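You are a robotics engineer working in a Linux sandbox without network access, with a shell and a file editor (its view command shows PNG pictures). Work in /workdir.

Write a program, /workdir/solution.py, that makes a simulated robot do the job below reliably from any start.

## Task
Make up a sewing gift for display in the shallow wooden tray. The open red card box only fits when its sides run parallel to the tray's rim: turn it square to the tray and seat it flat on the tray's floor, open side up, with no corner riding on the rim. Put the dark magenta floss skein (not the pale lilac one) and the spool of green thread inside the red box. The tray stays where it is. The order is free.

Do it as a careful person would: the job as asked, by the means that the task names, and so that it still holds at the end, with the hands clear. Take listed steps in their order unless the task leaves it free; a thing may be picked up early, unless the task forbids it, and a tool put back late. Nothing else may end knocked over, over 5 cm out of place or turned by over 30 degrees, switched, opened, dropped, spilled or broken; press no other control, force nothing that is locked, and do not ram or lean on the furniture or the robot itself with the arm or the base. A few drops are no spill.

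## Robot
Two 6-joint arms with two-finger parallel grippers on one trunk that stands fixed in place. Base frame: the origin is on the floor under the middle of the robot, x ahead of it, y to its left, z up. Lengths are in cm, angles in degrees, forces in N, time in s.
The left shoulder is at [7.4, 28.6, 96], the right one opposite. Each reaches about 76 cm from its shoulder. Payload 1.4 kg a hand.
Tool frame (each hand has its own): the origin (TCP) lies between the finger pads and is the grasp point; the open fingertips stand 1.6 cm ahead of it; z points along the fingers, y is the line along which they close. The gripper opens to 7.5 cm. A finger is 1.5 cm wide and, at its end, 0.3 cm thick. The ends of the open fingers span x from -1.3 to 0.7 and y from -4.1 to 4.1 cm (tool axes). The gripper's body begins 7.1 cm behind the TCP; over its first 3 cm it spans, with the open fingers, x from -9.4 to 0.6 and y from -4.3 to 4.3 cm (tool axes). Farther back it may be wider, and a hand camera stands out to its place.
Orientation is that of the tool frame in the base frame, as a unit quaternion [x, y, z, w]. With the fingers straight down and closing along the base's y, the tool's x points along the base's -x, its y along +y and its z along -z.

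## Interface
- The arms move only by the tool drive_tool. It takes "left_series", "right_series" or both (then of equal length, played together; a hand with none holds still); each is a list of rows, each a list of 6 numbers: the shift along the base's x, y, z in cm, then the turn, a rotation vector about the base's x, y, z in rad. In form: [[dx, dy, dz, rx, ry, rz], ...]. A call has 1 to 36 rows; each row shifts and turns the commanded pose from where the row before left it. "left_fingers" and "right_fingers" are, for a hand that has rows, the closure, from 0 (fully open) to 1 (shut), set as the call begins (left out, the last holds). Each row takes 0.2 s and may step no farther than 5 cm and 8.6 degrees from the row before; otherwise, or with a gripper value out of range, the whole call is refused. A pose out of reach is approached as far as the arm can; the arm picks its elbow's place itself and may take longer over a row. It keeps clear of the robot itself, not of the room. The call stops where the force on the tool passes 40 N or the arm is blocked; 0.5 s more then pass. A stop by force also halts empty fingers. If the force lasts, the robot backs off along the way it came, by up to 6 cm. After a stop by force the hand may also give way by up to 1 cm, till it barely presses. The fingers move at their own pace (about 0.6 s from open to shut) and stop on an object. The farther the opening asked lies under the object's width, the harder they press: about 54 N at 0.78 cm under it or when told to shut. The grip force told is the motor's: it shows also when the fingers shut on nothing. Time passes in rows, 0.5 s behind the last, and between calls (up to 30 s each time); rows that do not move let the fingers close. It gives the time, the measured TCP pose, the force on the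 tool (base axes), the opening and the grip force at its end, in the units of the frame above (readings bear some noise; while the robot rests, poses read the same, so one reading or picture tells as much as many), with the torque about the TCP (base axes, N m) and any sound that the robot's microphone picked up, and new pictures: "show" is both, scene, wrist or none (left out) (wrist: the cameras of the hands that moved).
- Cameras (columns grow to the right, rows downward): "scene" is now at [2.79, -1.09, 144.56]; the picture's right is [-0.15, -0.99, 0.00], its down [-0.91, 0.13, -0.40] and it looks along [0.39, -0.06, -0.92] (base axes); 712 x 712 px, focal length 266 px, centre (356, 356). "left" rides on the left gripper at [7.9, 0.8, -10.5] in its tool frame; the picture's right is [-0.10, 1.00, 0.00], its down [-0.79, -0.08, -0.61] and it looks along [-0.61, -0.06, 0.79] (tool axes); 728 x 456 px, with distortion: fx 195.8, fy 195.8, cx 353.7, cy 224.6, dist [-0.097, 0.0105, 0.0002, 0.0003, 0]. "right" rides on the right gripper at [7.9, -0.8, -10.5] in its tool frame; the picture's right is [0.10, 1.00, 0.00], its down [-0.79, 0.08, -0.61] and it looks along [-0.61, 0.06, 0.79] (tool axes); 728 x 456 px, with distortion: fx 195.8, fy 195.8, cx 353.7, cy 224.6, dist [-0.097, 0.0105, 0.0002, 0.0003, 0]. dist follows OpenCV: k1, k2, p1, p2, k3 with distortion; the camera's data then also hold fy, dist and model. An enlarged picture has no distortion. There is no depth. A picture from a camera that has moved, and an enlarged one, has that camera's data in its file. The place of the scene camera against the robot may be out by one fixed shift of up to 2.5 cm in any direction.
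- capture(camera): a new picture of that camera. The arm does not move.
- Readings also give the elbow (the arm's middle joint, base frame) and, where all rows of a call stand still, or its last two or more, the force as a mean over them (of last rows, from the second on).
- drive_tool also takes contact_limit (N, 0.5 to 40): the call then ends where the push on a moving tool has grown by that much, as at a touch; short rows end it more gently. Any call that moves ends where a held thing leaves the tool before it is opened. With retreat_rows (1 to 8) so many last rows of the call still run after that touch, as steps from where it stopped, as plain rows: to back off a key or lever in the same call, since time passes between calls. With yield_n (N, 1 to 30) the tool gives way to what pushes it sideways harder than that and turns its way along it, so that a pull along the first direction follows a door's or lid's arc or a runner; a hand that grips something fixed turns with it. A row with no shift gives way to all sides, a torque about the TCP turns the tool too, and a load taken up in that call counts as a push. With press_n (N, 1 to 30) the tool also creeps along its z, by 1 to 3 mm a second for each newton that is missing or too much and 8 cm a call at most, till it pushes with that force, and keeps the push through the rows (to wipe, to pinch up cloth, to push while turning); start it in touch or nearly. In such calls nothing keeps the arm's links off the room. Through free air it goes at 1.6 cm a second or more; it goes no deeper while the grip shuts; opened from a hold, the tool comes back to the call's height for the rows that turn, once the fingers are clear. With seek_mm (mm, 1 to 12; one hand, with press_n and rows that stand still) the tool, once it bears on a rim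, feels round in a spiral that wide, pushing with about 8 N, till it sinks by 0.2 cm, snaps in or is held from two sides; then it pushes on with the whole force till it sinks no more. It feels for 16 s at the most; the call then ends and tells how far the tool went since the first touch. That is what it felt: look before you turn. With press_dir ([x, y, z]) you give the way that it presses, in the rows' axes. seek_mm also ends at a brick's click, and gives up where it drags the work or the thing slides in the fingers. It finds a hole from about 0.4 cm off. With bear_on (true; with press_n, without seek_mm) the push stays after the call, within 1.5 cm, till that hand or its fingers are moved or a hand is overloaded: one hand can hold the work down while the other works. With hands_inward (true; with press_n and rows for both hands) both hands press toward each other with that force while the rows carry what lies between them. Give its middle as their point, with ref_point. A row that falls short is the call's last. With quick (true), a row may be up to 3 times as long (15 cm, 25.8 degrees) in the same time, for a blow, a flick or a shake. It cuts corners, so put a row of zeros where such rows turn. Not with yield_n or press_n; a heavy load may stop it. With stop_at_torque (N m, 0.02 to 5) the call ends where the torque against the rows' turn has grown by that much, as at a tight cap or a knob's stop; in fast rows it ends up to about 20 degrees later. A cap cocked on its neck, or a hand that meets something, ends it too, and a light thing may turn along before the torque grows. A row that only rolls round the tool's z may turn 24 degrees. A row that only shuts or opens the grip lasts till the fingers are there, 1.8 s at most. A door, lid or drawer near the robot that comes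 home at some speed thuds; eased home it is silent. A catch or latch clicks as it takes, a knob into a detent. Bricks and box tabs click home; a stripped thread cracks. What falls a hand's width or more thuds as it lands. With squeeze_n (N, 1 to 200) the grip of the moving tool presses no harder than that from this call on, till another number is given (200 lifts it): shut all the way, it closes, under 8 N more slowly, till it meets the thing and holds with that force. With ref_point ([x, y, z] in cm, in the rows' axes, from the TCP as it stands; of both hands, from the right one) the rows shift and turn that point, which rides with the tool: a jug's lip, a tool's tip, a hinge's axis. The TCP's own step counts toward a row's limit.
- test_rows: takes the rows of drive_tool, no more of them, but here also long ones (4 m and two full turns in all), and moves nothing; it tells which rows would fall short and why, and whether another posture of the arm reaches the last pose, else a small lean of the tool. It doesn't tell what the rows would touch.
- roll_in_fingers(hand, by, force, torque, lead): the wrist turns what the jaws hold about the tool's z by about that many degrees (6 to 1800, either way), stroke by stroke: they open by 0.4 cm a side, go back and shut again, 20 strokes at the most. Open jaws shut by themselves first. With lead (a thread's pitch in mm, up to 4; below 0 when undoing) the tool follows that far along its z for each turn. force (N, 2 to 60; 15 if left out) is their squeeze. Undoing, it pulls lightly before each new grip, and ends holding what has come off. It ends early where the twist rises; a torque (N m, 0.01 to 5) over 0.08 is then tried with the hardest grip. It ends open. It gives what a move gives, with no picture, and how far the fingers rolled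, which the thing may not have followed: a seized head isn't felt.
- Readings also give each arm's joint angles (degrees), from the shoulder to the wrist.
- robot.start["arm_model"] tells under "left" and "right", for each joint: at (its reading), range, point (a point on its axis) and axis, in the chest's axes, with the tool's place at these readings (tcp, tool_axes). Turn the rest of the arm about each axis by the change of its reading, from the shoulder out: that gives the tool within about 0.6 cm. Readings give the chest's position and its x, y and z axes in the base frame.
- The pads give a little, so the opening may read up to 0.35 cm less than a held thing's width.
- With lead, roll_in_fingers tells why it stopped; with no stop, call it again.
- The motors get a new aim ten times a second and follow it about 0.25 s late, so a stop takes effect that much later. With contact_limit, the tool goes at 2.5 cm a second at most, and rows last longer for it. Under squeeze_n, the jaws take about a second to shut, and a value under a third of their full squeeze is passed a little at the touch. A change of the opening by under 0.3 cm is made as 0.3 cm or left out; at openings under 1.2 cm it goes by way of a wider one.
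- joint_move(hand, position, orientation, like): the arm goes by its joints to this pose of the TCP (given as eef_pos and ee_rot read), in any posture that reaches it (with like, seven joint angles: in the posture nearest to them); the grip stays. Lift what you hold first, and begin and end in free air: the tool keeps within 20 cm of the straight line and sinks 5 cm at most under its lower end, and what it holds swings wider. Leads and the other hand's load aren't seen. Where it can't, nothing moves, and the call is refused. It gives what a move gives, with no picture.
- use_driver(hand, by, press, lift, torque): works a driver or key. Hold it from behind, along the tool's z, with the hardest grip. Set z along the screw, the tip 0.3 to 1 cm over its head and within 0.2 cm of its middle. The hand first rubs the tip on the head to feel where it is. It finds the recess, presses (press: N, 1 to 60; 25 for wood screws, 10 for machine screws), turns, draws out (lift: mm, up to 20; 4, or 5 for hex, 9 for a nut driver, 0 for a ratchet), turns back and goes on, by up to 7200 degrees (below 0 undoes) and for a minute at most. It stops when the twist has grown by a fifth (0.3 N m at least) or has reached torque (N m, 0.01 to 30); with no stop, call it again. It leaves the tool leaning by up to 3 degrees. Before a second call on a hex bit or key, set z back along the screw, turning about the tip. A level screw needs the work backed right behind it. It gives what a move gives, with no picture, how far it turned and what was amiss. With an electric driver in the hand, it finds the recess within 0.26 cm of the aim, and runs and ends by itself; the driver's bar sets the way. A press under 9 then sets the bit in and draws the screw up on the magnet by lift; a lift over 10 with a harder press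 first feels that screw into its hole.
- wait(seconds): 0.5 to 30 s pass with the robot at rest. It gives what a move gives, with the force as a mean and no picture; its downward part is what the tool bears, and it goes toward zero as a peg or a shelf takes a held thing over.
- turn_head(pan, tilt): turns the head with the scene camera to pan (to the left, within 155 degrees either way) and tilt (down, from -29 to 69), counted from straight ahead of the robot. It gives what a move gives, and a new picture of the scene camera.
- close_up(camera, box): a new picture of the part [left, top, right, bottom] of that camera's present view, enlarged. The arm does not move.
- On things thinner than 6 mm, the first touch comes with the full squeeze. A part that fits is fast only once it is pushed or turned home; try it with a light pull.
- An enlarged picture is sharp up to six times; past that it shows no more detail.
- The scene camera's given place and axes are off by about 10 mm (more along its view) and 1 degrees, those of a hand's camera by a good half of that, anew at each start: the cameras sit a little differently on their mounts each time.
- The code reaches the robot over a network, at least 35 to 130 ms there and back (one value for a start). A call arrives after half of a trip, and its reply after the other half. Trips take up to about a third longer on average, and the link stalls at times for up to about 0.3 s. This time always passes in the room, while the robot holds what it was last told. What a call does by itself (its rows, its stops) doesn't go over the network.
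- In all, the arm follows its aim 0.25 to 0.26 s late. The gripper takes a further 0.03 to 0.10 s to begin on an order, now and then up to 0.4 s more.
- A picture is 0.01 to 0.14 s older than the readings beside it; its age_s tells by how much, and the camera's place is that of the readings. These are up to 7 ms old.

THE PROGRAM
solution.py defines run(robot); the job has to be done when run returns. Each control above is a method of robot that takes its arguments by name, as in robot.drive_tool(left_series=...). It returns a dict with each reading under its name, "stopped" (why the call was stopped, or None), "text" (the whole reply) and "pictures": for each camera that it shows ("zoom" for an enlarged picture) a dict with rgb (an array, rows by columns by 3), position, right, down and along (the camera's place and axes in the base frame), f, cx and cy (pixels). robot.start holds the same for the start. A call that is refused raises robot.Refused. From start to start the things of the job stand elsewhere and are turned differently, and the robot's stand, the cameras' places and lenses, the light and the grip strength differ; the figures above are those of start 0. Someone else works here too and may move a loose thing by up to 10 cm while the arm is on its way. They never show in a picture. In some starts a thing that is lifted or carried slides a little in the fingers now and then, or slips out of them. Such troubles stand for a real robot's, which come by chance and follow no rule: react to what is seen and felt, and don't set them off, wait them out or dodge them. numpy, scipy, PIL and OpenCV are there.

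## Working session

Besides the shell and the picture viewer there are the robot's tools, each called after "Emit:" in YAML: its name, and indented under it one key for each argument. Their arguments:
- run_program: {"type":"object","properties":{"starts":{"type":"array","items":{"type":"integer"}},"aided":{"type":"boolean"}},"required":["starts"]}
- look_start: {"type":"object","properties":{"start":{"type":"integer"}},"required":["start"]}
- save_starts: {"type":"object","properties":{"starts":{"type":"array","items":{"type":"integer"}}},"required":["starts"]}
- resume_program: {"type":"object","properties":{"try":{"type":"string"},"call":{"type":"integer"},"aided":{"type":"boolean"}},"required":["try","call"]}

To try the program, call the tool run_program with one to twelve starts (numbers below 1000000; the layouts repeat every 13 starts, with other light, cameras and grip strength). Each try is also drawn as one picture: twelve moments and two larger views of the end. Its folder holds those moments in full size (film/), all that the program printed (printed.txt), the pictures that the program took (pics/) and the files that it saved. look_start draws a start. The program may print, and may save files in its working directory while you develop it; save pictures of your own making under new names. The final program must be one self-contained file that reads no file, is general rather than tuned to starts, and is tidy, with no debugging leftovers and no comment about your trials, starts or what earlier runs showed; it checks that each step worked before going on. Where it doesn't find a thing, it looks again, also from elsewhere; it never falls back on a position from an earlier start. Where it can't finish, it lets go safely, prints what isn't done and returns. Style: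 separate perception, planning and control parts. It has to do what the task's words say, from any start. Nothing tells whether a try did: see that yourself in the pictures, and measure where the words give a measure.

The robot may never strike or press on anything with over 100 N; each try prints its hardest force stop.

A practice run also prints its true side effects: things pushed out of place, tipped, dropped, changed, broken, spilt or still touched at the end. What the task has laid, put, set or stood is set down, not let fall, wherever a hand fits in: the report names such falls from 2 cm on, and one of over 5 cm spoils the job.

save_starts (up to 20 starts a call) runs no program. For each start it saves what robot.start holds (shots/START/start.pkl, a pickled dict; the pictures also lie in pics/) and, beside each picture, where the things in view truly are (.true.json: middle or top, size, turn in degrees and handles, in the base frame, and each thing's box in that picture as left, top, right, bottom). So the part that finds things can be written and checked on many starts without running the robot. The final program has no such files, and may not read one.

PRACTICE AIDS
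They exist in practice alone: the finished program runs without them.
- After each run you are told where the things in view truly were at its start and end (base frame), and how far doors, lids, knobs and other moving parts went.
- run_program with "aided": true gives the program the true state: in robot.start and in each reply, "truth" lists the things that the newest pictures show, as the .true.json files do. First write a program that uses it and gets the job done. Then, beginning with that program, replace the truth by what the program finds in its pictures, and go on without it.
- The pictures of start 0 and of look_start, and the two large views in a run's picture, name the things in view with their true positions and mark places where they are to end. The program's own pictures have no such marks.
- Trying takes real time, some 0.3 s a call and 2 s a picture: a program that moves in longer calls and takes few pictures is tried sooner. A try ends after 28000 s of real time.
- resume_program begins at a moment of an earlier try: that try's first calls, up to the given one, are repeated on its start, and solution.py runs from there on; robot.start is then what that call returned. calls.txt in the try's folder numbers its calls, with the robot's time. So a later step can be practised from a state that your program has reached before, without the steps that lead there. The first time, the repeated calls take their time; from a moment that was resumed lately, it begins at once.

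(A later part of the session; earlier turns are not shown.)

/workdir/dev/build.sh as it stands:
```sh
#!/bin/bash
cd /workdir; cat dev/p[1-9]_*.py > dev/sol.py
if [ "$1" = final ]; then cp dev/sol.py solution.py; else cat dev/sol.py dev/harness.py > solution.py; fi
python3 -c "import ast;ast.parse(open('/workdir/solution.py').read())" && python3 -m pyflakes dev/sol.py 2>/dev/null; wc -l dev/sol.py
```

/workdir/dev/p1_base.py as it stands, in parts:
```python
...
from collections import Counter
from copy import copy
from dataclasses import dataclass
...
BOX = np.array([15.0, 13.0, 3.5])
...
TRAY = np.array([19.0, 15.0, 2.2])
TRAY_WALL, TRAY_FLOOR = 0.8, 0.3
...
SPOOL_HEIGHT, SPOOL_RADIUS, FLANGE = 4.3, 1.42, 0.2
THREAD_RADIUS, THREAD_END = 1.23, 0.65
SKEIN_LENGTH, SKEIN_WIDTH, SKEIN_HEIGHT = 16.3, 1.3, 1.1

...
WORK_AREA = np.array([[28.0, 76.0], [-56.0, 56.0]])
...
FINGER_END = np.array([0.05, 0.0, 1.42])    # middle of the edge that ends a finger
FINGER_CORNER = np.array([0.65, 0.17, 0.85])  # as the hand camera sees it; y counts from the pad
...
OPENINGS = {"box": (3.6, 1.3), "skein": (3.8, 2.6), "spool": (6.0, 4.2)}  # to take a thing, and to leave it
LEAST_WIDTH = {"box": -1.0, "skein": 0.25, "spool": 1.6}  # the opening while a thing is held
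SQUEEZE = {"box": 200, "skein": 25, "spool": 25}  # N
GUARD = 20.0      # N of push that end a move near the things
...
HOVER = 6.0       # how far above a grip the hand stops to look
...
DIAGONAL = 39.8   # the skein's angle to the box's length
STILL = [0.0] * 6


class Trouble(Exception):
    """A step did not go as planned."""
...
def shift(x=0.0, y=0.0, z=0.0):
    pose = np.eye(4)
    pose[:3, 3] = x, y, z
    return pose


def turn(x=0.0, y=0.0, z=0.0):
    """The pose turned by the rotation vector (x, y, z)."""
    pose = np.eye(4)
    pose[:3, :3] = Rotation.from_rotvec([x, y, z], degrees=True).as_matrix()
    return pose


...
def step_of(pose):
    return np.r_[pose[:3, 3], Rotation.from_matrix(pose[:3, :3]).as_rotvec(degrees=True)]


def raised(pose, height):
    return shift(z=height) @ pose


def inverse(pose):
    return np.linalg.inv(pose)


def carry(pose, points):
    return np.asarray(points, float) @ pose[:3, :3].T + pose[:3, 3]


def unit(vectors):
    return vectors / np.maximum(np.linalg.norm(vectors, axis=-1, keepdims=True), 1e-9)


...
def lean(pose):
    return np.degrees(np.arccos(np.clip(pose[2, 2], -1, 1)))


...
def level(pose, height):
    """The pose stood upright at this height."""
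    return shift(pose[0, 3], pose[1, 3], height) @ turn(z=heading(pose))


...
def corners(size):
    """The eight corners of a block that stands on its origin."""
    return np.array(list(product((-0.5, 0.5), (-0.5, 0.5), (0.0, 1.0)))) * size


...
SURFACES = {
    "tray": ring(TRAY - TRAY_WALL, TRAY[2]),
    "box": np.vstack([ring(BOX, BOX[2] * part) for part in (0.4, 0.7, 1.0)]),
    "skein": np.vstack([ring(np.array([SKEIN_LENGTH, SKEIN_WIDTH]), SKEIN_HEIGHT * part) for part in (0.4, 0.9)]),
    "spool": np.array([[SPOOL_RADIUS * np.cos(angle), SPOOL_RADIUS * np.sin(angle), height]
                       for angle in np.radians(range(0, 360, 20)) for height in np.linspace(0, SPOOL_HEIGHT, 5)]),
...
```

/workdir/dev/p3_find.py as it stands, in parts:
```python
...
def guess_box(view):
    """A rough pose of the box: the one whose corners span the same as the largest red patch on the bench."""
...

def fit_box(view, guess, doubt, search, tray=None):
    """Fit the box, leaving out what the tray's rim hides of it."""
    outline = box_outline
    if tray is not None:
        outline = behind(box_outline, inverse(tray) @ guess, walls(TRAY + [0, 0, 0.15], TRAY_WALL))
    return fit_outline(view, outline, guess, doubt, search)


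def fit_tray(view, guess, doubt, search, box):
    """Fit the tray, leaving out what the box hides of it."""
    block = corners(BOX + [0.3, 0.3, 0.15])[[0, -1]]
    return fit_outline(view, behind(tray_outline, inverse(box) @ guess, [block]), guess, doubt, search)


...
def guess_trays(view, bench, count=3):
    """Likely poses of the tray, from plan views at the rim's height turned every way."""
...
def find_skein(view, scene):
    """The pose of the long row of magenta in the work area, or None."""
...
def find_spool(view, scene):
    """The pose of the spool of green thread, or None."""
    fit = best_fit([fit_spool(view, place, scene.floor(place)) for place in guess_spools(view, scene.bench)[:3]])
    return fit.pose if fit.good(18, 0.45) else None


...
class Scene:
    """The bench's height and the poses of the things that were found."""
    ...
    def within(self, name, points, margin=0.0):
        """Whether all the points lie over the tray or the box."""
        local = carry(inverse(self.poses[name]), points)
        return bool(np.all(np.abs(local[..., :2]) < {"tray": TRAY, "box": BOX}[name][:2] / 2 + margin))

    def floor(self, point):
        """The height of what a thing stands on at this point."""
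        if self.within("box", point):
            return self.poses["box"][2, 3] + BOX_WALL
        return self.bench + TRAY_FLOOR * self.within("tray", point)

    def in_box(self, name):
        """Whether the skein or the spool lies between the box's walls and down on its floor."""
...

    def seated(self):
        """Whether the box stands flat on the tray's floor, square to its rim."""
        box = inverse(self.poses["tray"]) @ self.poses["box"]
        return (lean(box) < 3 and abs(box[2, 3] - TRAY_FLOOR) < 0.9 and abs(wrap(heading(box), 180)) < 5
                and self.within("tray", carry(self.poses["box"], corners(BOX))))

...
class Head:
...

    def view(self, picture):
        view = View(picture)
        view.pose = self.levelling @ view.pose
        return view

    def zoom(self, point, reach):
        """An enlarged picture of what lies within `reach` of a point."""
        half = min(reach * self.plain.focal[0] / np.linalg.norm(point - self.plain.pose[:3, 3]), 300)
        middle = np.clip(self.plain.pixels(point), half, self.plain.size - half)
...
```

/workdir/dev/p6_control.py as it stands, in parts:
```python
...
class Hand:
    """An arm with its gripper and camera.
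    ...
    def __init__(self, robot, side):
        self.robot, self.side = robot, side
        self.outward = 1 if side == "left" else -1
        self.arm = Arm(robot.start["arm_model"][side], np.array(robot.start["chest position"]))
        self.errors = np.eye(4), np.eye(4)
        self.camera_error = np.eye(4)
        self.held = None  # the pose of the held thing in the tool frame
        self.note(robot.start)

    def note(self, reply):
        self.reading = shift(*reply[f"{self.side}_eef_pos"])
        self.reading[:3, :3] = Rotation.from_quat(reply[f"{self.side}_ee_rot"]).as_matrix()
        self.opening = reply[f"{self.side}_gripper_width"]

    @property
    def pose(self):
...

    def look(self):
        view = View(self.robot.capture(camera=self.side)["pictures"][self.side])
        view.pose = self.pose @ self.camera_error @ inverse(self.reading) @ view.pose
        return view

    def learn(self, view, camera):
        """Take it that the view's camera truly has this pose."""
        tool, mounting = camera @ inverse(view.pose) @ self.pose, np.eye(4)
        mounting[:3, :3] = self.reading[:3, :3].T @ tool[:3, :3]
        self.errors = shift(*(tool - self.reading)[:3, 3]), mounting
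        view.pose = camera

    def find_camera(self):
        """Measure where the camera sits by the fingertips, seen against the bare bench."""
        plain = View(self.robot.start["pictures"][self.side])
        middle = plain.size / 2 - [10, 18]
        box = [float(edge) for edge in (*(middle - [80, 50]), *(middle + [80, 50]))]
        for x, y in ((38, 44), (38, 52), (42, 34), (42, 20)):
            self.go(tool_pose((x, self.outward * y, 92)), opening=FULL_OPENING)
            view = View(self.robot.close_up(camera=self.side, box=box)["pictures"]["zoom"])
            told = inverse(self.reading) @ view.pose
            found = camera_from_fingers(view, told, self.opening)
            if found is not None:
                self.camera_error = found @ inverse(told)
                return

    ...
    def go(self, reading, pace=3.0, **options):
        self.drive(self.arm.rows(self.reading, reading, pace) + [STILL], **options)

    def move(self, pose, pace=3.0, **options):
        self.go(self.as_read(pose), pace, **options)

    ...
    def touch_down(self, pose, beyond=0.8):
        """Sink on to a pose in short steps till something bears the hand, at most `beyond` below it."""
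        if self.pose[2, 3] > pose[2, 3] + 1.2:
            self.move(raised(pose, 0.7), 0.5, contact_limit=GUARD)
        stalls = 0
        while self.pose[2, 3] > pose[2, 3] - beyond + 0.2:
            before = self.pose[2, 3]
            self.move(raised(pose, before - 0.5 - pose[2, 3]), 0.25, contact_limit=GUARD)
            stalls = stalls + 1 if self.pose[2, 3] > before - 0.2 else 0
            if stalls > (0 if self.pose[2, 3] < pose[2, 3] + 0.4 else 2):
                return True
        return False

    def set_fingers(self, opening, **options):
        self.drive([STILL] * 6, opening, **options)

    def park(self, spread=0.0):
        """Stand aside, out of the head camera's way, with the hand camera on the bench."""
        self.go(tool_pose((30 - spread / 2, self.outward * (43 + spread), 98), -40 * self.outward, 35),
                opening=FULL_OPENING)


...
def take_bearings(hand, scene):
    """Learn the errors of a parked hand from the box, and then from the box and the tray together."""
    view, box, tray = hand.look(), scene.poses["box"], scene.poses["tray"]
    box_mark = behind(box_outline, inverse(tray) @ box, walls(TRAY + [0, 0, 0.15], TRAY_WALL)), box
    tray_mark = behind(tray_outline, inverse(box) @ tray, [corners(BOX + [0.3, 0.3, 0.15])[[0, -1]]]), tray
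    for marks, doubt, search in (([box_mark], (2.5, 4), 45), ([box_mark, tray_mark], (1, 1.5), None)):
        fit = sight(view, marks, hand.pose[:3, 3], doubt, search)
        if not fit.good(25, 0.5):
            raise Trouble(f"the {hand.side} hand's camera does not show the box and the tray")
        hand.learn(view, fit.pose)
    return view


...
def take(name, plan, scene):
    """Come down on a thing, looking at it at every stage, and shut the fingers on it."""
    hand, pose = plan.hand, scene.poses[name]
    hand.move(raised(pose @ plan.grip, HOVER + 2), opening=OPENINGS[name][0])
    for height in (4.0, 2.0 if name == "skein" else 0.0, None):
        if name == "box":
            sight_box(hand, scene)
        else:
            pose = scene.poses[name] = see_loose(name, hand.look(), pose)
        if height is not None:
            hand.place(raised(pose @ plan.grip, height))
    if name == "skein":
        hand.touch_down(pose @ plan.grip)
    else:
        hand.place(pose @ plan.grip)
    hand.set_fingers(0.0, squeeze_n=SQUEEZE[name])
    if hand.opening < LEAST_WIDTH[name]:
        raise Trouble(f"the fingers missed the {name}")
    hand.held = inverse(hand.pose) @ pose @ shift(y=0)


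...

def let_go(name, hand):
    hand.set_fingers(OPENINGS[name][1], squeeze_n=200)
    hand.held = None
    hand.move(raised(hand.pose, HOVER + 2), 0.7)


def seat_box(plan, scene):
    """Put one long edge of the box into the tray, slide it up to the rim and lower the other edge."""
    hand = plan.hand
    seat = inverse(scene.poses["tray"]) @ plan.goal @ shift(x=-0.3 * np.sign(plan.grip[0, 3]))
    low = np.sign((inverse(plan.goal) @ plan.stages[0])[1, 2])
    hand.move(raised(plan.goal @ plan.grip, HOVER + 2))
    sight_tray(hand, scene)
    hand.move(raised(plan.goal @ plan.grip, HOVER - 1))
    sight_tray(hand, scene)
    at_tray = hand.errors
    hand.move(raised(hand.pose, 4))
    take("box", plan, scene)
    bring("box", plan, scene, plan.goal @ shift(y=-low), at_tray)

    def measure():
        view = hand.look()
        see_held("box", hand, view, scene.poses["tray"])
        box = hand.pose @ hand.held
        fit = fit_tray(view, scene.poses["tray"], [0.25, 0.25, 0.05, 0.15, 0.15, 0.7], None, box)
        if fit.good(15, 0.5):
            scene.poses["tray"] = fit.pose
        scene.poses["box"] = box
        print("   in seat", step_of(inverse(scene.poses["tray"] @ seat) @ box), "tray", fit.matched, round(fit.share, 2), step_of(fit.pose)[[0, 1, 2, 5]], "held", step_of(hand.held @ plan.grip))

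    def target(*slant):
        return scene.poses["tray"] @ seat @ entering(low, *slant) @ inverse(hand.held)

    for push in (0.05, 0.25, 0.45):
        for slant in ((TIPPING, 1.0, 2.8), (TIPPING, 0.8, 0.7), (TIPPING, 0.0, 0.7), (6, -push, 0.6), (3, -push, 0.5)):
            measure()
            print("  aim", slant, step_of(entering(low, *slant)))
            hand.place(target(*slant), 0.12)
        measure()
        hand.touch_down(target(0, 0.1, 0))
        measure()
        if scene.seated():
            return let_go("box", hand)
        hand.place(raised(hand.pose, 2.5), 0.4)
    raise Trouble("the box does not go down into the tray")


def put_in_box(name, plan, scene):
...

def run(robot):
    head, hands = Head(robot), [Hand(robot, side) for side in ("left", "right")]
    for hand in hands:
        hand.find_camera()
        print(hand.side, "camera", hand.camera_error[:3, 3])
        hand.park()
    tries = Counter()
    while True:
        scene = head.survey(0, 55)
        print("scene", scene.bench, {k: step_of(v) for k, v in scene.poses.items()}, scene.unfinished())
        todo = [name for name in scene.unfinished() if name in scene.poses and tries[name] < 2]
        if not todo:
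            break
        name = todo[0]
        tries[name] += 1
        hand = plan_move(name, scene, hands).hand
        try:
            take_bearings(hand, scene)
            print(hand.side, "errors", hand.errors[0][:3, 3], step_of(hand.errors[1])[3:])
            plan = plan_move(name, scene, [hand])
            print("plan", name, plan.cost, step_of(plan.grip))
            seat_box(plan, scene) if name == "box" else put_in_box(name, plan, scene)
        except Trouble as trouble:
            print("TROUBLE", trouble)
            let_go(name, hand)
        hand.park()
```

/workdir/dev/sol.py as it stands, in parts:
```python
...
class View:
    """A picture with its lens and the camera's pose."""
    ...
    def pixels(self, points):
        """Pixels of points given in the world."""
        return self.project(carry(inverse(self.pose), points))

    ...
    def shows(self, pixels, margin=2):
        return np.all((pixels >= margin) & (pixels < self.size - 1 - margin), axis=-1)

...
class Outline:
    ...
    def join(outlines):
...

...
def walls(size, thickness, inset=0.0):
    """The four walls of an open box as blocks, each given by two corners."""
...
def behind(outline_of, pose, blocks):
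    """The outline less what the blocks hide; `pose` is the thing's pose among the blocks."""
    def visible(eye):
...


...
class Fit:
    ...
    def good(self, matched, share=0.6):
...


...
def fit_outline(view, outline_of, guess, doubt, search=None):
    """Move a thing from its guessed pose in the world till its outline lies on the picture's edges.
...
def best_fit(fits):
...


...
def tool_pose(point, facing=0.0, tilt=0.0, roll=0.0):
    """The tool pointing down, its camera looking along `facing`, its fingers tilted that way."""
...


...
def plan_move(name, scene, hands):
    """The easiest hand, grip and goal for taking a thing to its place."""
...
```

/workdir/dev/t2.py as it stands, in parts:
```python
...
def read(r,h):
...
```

View /workdir/tmp/a.png

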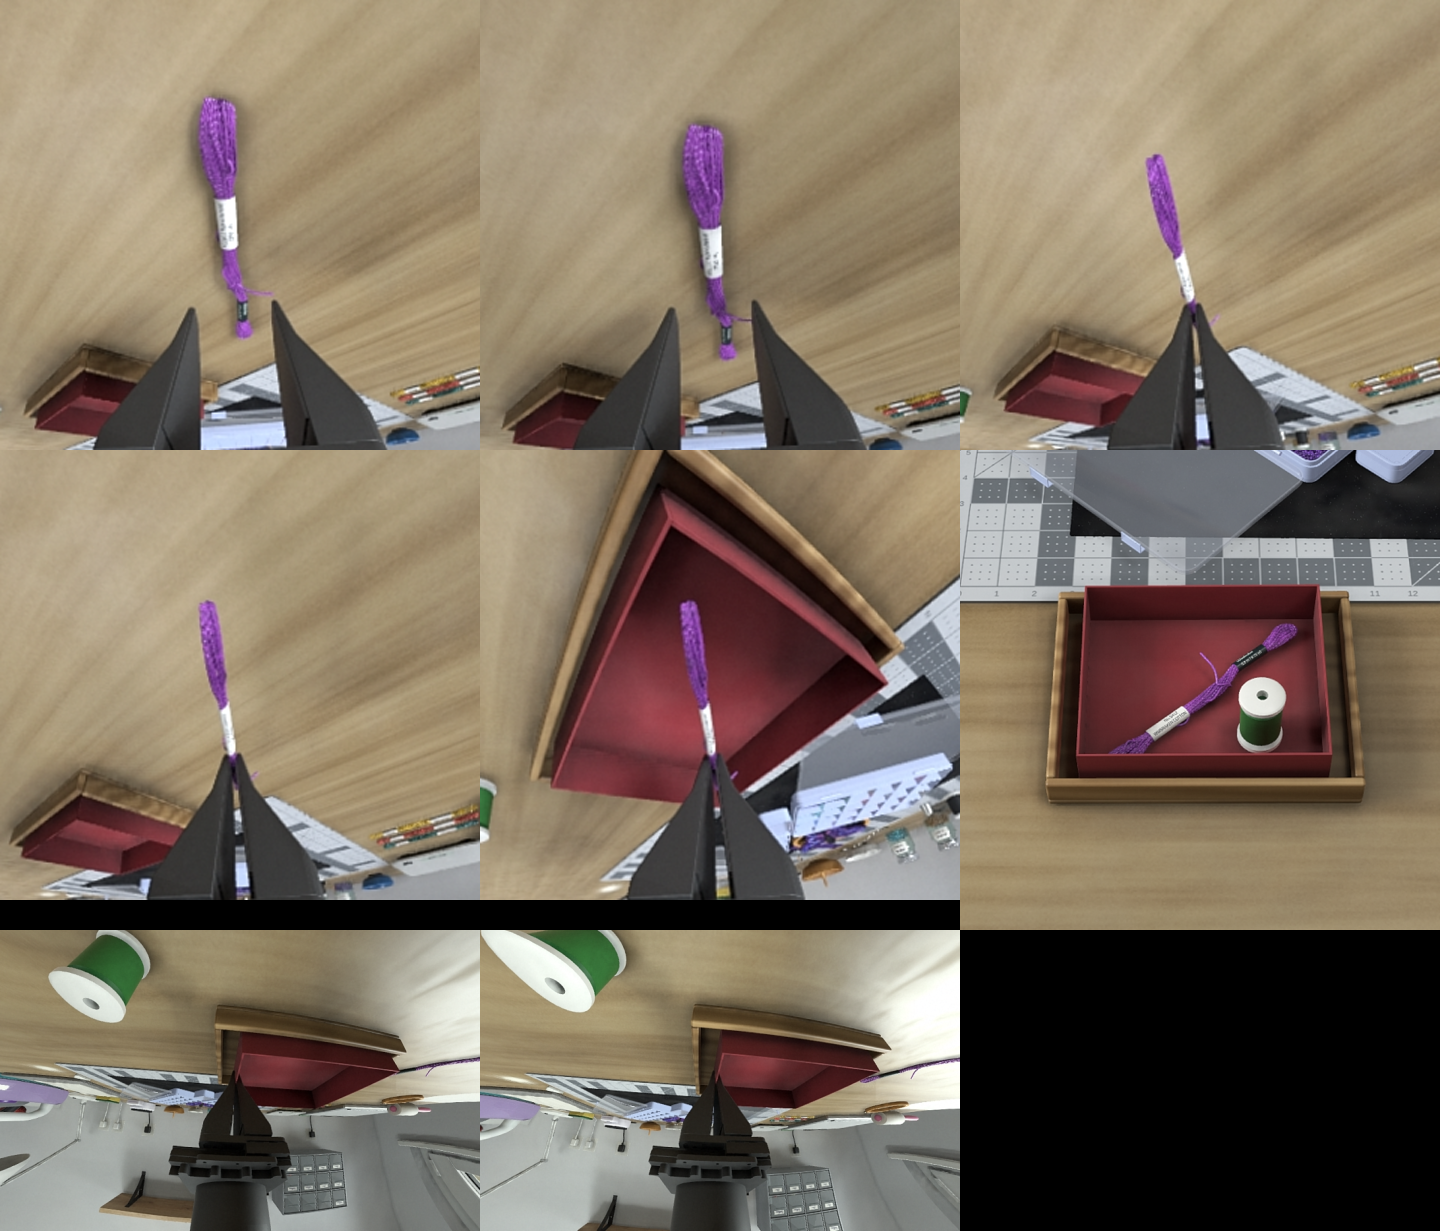

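```bash
cd /workdir; python3 - <<'E'
s=open('dev/p3_find.py').read()
a=s.index('    def seated(self)')
s=s[:a]+'''    def seated(self, slack=0.65):
        """Whether the box is square within the tray's rim, with no corner higher than `slack` over the floor."""
        box = inverse(self.poses["tray"]) @ self.poses["box"]
        foot = corners(BOX * [1, 1, 0])
        return (box[2, 2] > 0 and carry(box, foot)[:, 2].max() < TRAY_FLOOR + slack
                and self.within("tray", carry(self.poses["box"], foot), -0.1))

    def unfinished(self):
        """The things that are not in their place, in the order in which to take them."""
        loose = [name for name in ("skein", "spool") if not self.in_box(name)]
        if self.seated():
            return loose
        in_tray = [name for name in loose if name in self.poses and self.within("tray", self.poses[name][:3, 3], 1)]
        return in_tray + ["box"] + [name for name in loose if name not in in_tray]


def find_tray(view, box, last):
    """A rough pose of the tray: under the box, where it last was, or wherever a rim shows."""
    def fits(guesses):
        return [fit_tray(view, guess, [1, 1, 0.7, 1.5, 1.5, 4], 4, box) for guess in guesses]

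    bench = (box if last is None else last)[2, 3]
    fit = best_fit(fits([level(box, bench)] + ([] if last is None else [last])))
    if not fit.good(60, 0.75):
        fit = best_fit([fit, *fits(guess_trays(view, bench))])
    return fit.pose if fit.good(40, 0.55) else None


def survey(plain, zoom, last_tray):
    """The scene as a camera shows it, or None if the box or the tray does not show.

    `zoom(point, reach)` gives an enlarged view of what lies round a point. The camera's
    pose is only roughly known, so the scene is turned till the tray stands level in it.
    """
    guess = guess_box(plain)
    if guess is None:
        return None
    near_box = zoom(guess[:3, 3], 16)
    box = fit_box(near_box, guess, [5, 5, 5, 8, 8, 10], 30)
    if not box.good(40, 0.5):
        return None
    wide = zoom(np.r_[WORK_AREA.mean(1), box.pose[2, 3]], 56)
    guess = find_tray(wide, box.pose, last_tray)
    if guess is None:
        return None
    near_tray = near_box if np.linalg.norm((guess - box.pose)[:2, 3]) < 3 else zoom(guess[:3, 3], 16)
    tray = fit_tray(near_tray, guess, [0.5, 0.5, 0.7, 1.5, 1.5, 2], None, box.pose)
    box = fit_box(near_box, box.pose, [2, 2, 2, 4, 4, 4], 6, tray.pose)
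    if not (tray.good(35, 0.55) and box.good(35, 0.7)):
        return None
    flat = lean(inverse(tray.pose) @ box.pose) < 2
    up, pivot = unit(tray.pose[:3, 2] + 2 * flat * box.pose[:3, 2]), shift(*tray.pose[:3, 3])
    levelling = pivot @ turn(*np.degrees(np.cross(up, [0, 0, 1]))) @ inverse(pivot)
    scene = Scene(pivot[2, 3], {"tray": level(tray.pose, pivot[2, 3]), "box": levelling @ box.pose})
    wide.pose = levelling @ wide.pose
    for name, pose in (("skein", find_skein(wide, scene)), ("spool", find_spool(wide, scene))):
        if pose is not None:
            scene.poses[name] = pose
    return scene


'''
s=s.replace('''def fit_box(view, guess, doubt, search, tray=None):
    """Fit the box, leaving out what the tray's rim hides of it."""
    outline = box_outline
    if tray is not None:
        outline = behind(box_outline, inverse(tray) @ guess, walls(TRAY + [0, 0, 0.15], TRAY_WALL))
    return fit_outline(view, outline, guess, doubt, search)


def fit_tray(view, guess, doubt, search, box):
    """Fit the tray, leaving out what the box hides of it."""
    block = corners(BOX + [0.3, 0.3, 0.15])[[0, -1]]
    return fit_outline(view, behind(tray_outline, inverse(box) @ guess, [block]), guess, doubt, search)
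''','''def visible_box(box, tray):
    """The box's outline, less what the tray's rim hides."""
    return behind(box_outline, inverse(tray) @ box, walls(TRAY + [0, 0, 0.15], TRAY_WALL))


def visible_tray(tray, box):
    """The tray's outline, less what the box hides."""
    return behind(tray_outline, inverse(box) @ tray, [corners(BOX + [0.3, 0.3, 0.15])[[0, -1]]])


def fit_box(view, guess, doubt, search, tray=None):
    return fit_outline(view, box_outline if tray is None else visible_box(guess, tray), guess, doubt, search)


def fit_tray(view, guess, doubt, search, box):
    return fit_outline(view, visible_tray(guess, box), guess, doubt, search)
''')
open('dev/p3_find.py','w').write(s)

s=open('dev/p1_base.py').read()
s=s.replace('"skein": 0.25, "spool": 1.6','"skein": 0.1, "spool": 1.6').replace("16.3, 1.3, 1.1","16.3, 1.3, 0.9")
open('dev/p1_base.py','w').write(s)

s=open('dev/p6_control.py').read()
s=s.replace('''        self.held = None  # the pose of the held thing in the tool frame
''','''        self.held = None   # the pose of the held thing in the tool frame
        self.taken = None  # the reading at which it was taken
''')
s=s.replace('''        self.opening = reply[f"{self.side}_gripper_width"]
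''','''        self.opening = reply[f"{self.side}_gripper_width"]
        self.borne = reply[f"{self.side}_contact_force"][2]
''')
s=s.replace('''    def look(self):
        view = View(self.robot.capture(camera=self.side)["pictures"][self.side])
        view.pose = self.pose @ self.camera_error @ inverse(self.reading) @ view.pose
        return view
''','''    def view(self, picture):
        view = View(picture)
        view.pose = self.pose @ self.camera_error @ inverse(self.reading) @ view.pose
        return view

    def look(self):
        return self.view(self.robot.capture(camera=self.side)["pictures"][self.side])
''')
s=s.replace('''        plain = View(self.robot.start["pictures"][self.side])
        middle = plain.size / 2 - [10, 18]
        box = [float(edge) for edge in (*(middle - [80, 50]), *(middle + [80, 50]))]
''','''        middle = View(self.robot.start["pictures"][self.side]).pixels(carry(self.reading, FINGER_CORNER))
        box = [float(edge) for edge in (*(middle - [80, 50]), *(middle + [80, 50]))]
''')
a=s.index("        stalls = 0\n"); b=s.index("    def set_fingers")
s=s[:a]+'''        stalls = 0
        while self.pose[2, 3] > pose[2, 3] - beyond + 0.2:
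            before = self.pose[2, 3]
            self.move(raised(pose, before - 0.5 - pose[2, 3]), 0.25, contact_limit=GUARD)
            stalls = stalls + 1 if self.pose[2, 3] > before - 0.2 else 0
            if stalls and (self.borne > 3.0 or stalls > 3):
                return

'''+s[b:]
s=s.replace('''    box_mark = behind(box_outline, inverse(tray) @ box, walls(TRAY + [0, 0, 0.15], TRAY_WALL)), box
    tray_mark = behind(tray_outline, inverse(box) @ tray, [corners(BOX + [0.3, 0.3, 0.15])[[0, -1]]]), tray
''','''    box_mark, tray_mark = (visible_box(box, tray), box), (visible_tray(tray, box), tray)
''').replace('''        hand.learn(view, fit.pose)
    return view
''','''        hand.learn(view, fit.pose)
''')
s=s.replace('''    hand.held = inverse(hand.pose) @ pose @ shift(y=0)
''','''    hand.held, hand.taken = inverse(hand.pose) @ pose, hand.reading
''')
s=s.replace('''    if hand.opening < LEAST_WIDTH[name]:
        raise Trouble(f"the fingers missed the {name}")
    hand.held, hand.taken = inverse(hand.pose) @ pose, hand.reading
''','''    hand.held, hand.taken = inverse(hand.pose) @ pose, hand.reading
    if hand.opening < LEAST_WIDTH[name]:
        raise Trouble(f"the fingers missed the {name}")
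''')
s=s.replace("        if scene.seated():\n            return let_go","        if scene.seated(1.0):\n            return let_go")
s=s.replace('''def let_go(name, hand):
    hand.set_fingers(OPENINGS[name][1], squeeze_n=200)
    hand.held = None
    hand.move(raised(hand.pose, HOVER + 2), 0.7)
''','''def let_go(name, hand):
    hand.held = None
    hand.set_fingers(OPENINGS[name][1], squeeze_n=200)


def still_holds(name, hand):
    """Whether the thing is still between the fingers; the box's wall is too thin to be felt there."""
    if name != "box":
        return hand.opening >= LEAST_WIDTH[name]
    fit = fit_box(hand.look(), hand.pose @ hand.held, [2, 3, 3, 25, 10, 10], 60)
    x, y, z = np.abs(carry(inverse(fit.pose) @ hand.pose, FINGER_END))
    return not fit.good(25, 0.55) or (abs(x - BOX[0] / 2) < 0.7 and y < BOX[1] / 2 and z < BOX[2])


def put_back(name, hand, scene):
    """Set what the hand still holds down where it was taken."""
    origin = hand.errors[0] @ hand.taken @ hand.errors[1]
    if np.linalg.norm((hand.pose - origin)[:2, 3]) > 2:
        height = max(hand.pose[2, 3], scene.bench + SPOOL_HEIGHT + 2 + (origin[2, 3] - scene.bench))
        hand.move(raised(hand.pose, height - hand.pose[2, 3]), 0.7)
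        hand.move(raised(origin, height - origin[2, 3]), 1.5)
    hand.touch_down(origin)


def withdraw(name, hand, scene):
    """Leave the hand empty and parked, whatever state a step has left it in."""
    if hand.held is not None:
        with suppress(Trouble):
            if still_holds(name, hand):
                put_back(name, hand, scene)
        with suppress(Trouble):
            let_go(name, hand)
    if hand.pose[2, 3] < scene.bench + 10:
        with suppress(Trouble):
            hand.move(raised(hand.pose, scene.bench + 12 - hand.pose[2, 3]), 0.8)
    hand.park()
''')
a=s.index("def run(robot)")
s=s[:a]+'''def survey_by(robot, camera, view_of, last_tray):
    """Survey the bench through a camera; `view_of` turns its pictures into views."""
    plain = view_of(robot.capture(camera=camera)["pictures"][camera])

    def zoom(point, reach):
        half = reach * plain.focal[0] / np.linalg.norm(point - plain.pose[:3, 3])
        if half > plain.size.min() / 2:
            return copy(plain)
        middle = np.clip(plain.pixels(point), half, plain.size - half)
        box = [float(edge) for edge in (*(middle - half), *(middle + half))]
        return view_of(robot.close_up(camera=camera, box=box)["pictures"]["zoom"])

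    return survey(plain, zoom, last_tray)


def surveys(robot, hands, last_tray):
    """Surveys from one place after another: by the head, with the arms farther aside, and by each hand."""
    yield survey_by(robot, "scene", View, last_tray)
    for hand in hands:
        hand.park(12)
    robot.turn_head(pan=12, tilt=HEAD_TILT + 8)
    scene = survey_by(robot, "scene", View, last_tray)
    robot.turn_head(pan=0, tilt=HEAD_TILT)
    for hand in hands:
        hand.park()
    yield scene
    for hand in hands:
        hand.go(tool_pose((44, 14 * hand.outward, 102), 0, 20))
        scene = survey_by(robot, hand.side, hand.view, last_tray)
        hand.park()
        yield scene


def look_round(robot, hands, last_tray):
    """The first survey that shows all the things, or else the one that shows the most."""
    best = None
    for scene in surveys(robot, hands, last_tray):
        if scene and (best is None or len(scene.poses) > len(best.poses)):
            best = scene
        if best and len(best.poses) == len(SURFACES):
            break
    return best


def move_thing(name, scene, hands):
    """One go at taking a thing to its place; the hand ends empty and parked."""
    hand = plan_move(name, scene, hands).hand
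    try:
        take_bearings(hand, scene)
        print(hand.side, "errors", hand.errors[0][:3, 3], step_of(hand.errors[1])[3:])
        plan = plan_move(name, scene, [hand])
        print("plan", name, plan.cost, step_of(plan.grip))
        if name == "box":
            seat_box(plan, scene)
        else:
            put_in_box(name, plan, scene)
    finally:
        withdraw(name, hand, scene)


def run(robot):
    hands = [Hand(robot, side) for side in ("left", "right")]
    for hand in hands:
        hand.find_camera()
        print(hand.side, "camera", hand.camera_error[:3, 3])
        hand.park()
    robot.turn_head(pan=0, tilt=HEAD_TILT)
    goes, tray = Counter(), None
    while True:
        scene = look_round(robot, hands, tray)
        if scene is None:
            print("Not done: the red box or the wooden tray was not found.")
            return
        print("scene", round(scene.bench, 2), {k: step_of(v) for k, v in scene.poses.items()}, scene.unfinished())
        tray, unfinished = scene.poses["tray"], scene.unfinished()
        name = next((name for name in unfinished if name in scene.poses and goes[name] < GOES), None)
        if name is None:
            break
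        goes[name] += 1
        try:
            move_thing(name, scene, hands)
        except Trouble as trouble:
            print(f"TROUBLE with the {name}: {trouble}.")
    for name in unfinished:
        print(f"Not done: {TASKS[name]}" + ("." if name in scene.poses else "; it was not found."))
    if not unfinished:
        print("Done: the box is seated in the tray, with the skein and the spool in it.")
'''
open('dev/p6_control.py','w').write(s)
s=open('dev/p1_base.py').read()
s=s.replace("from copy import copy","from contextlib import suppress\nfrom copy import copy")
s=s.replace("STILL = [0.0] * 6\n",'''HEAD_TILT = 55.0
GOES = 5          # how often the robot sets about one thing
STILL = [0.0] * 6

TASKS = {"box": "the red box is not seated in the tray",
         "skein": "the magenta skein is not in the box",
         "spool": "the spool of green thread is not in the box"}
''')
open('dev/p1_base.py','w').write(s)
E
dev/build.sh
cat > dev/summ.py <<'E'
import sys,glob,re
for d in sorted(glob.glob('/workdir/runs/%s_*'%sys.argv[1]),key=lambda d:int(re.search(r'start(\d+)',d).group(1))):
    t=open(d+'/printed.txt').read().split('\n')
    keep=[l.strip()[:150] for l in t if re.search(sys.argv[2] if len(sys.argv)>2 else 'TROUBLE|Trouble|Error|one:|File|stopped',l)]
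    print(d.split('/')[-1],' | '.join(keep))
E
```

```text
1458 dev/sol.py
```

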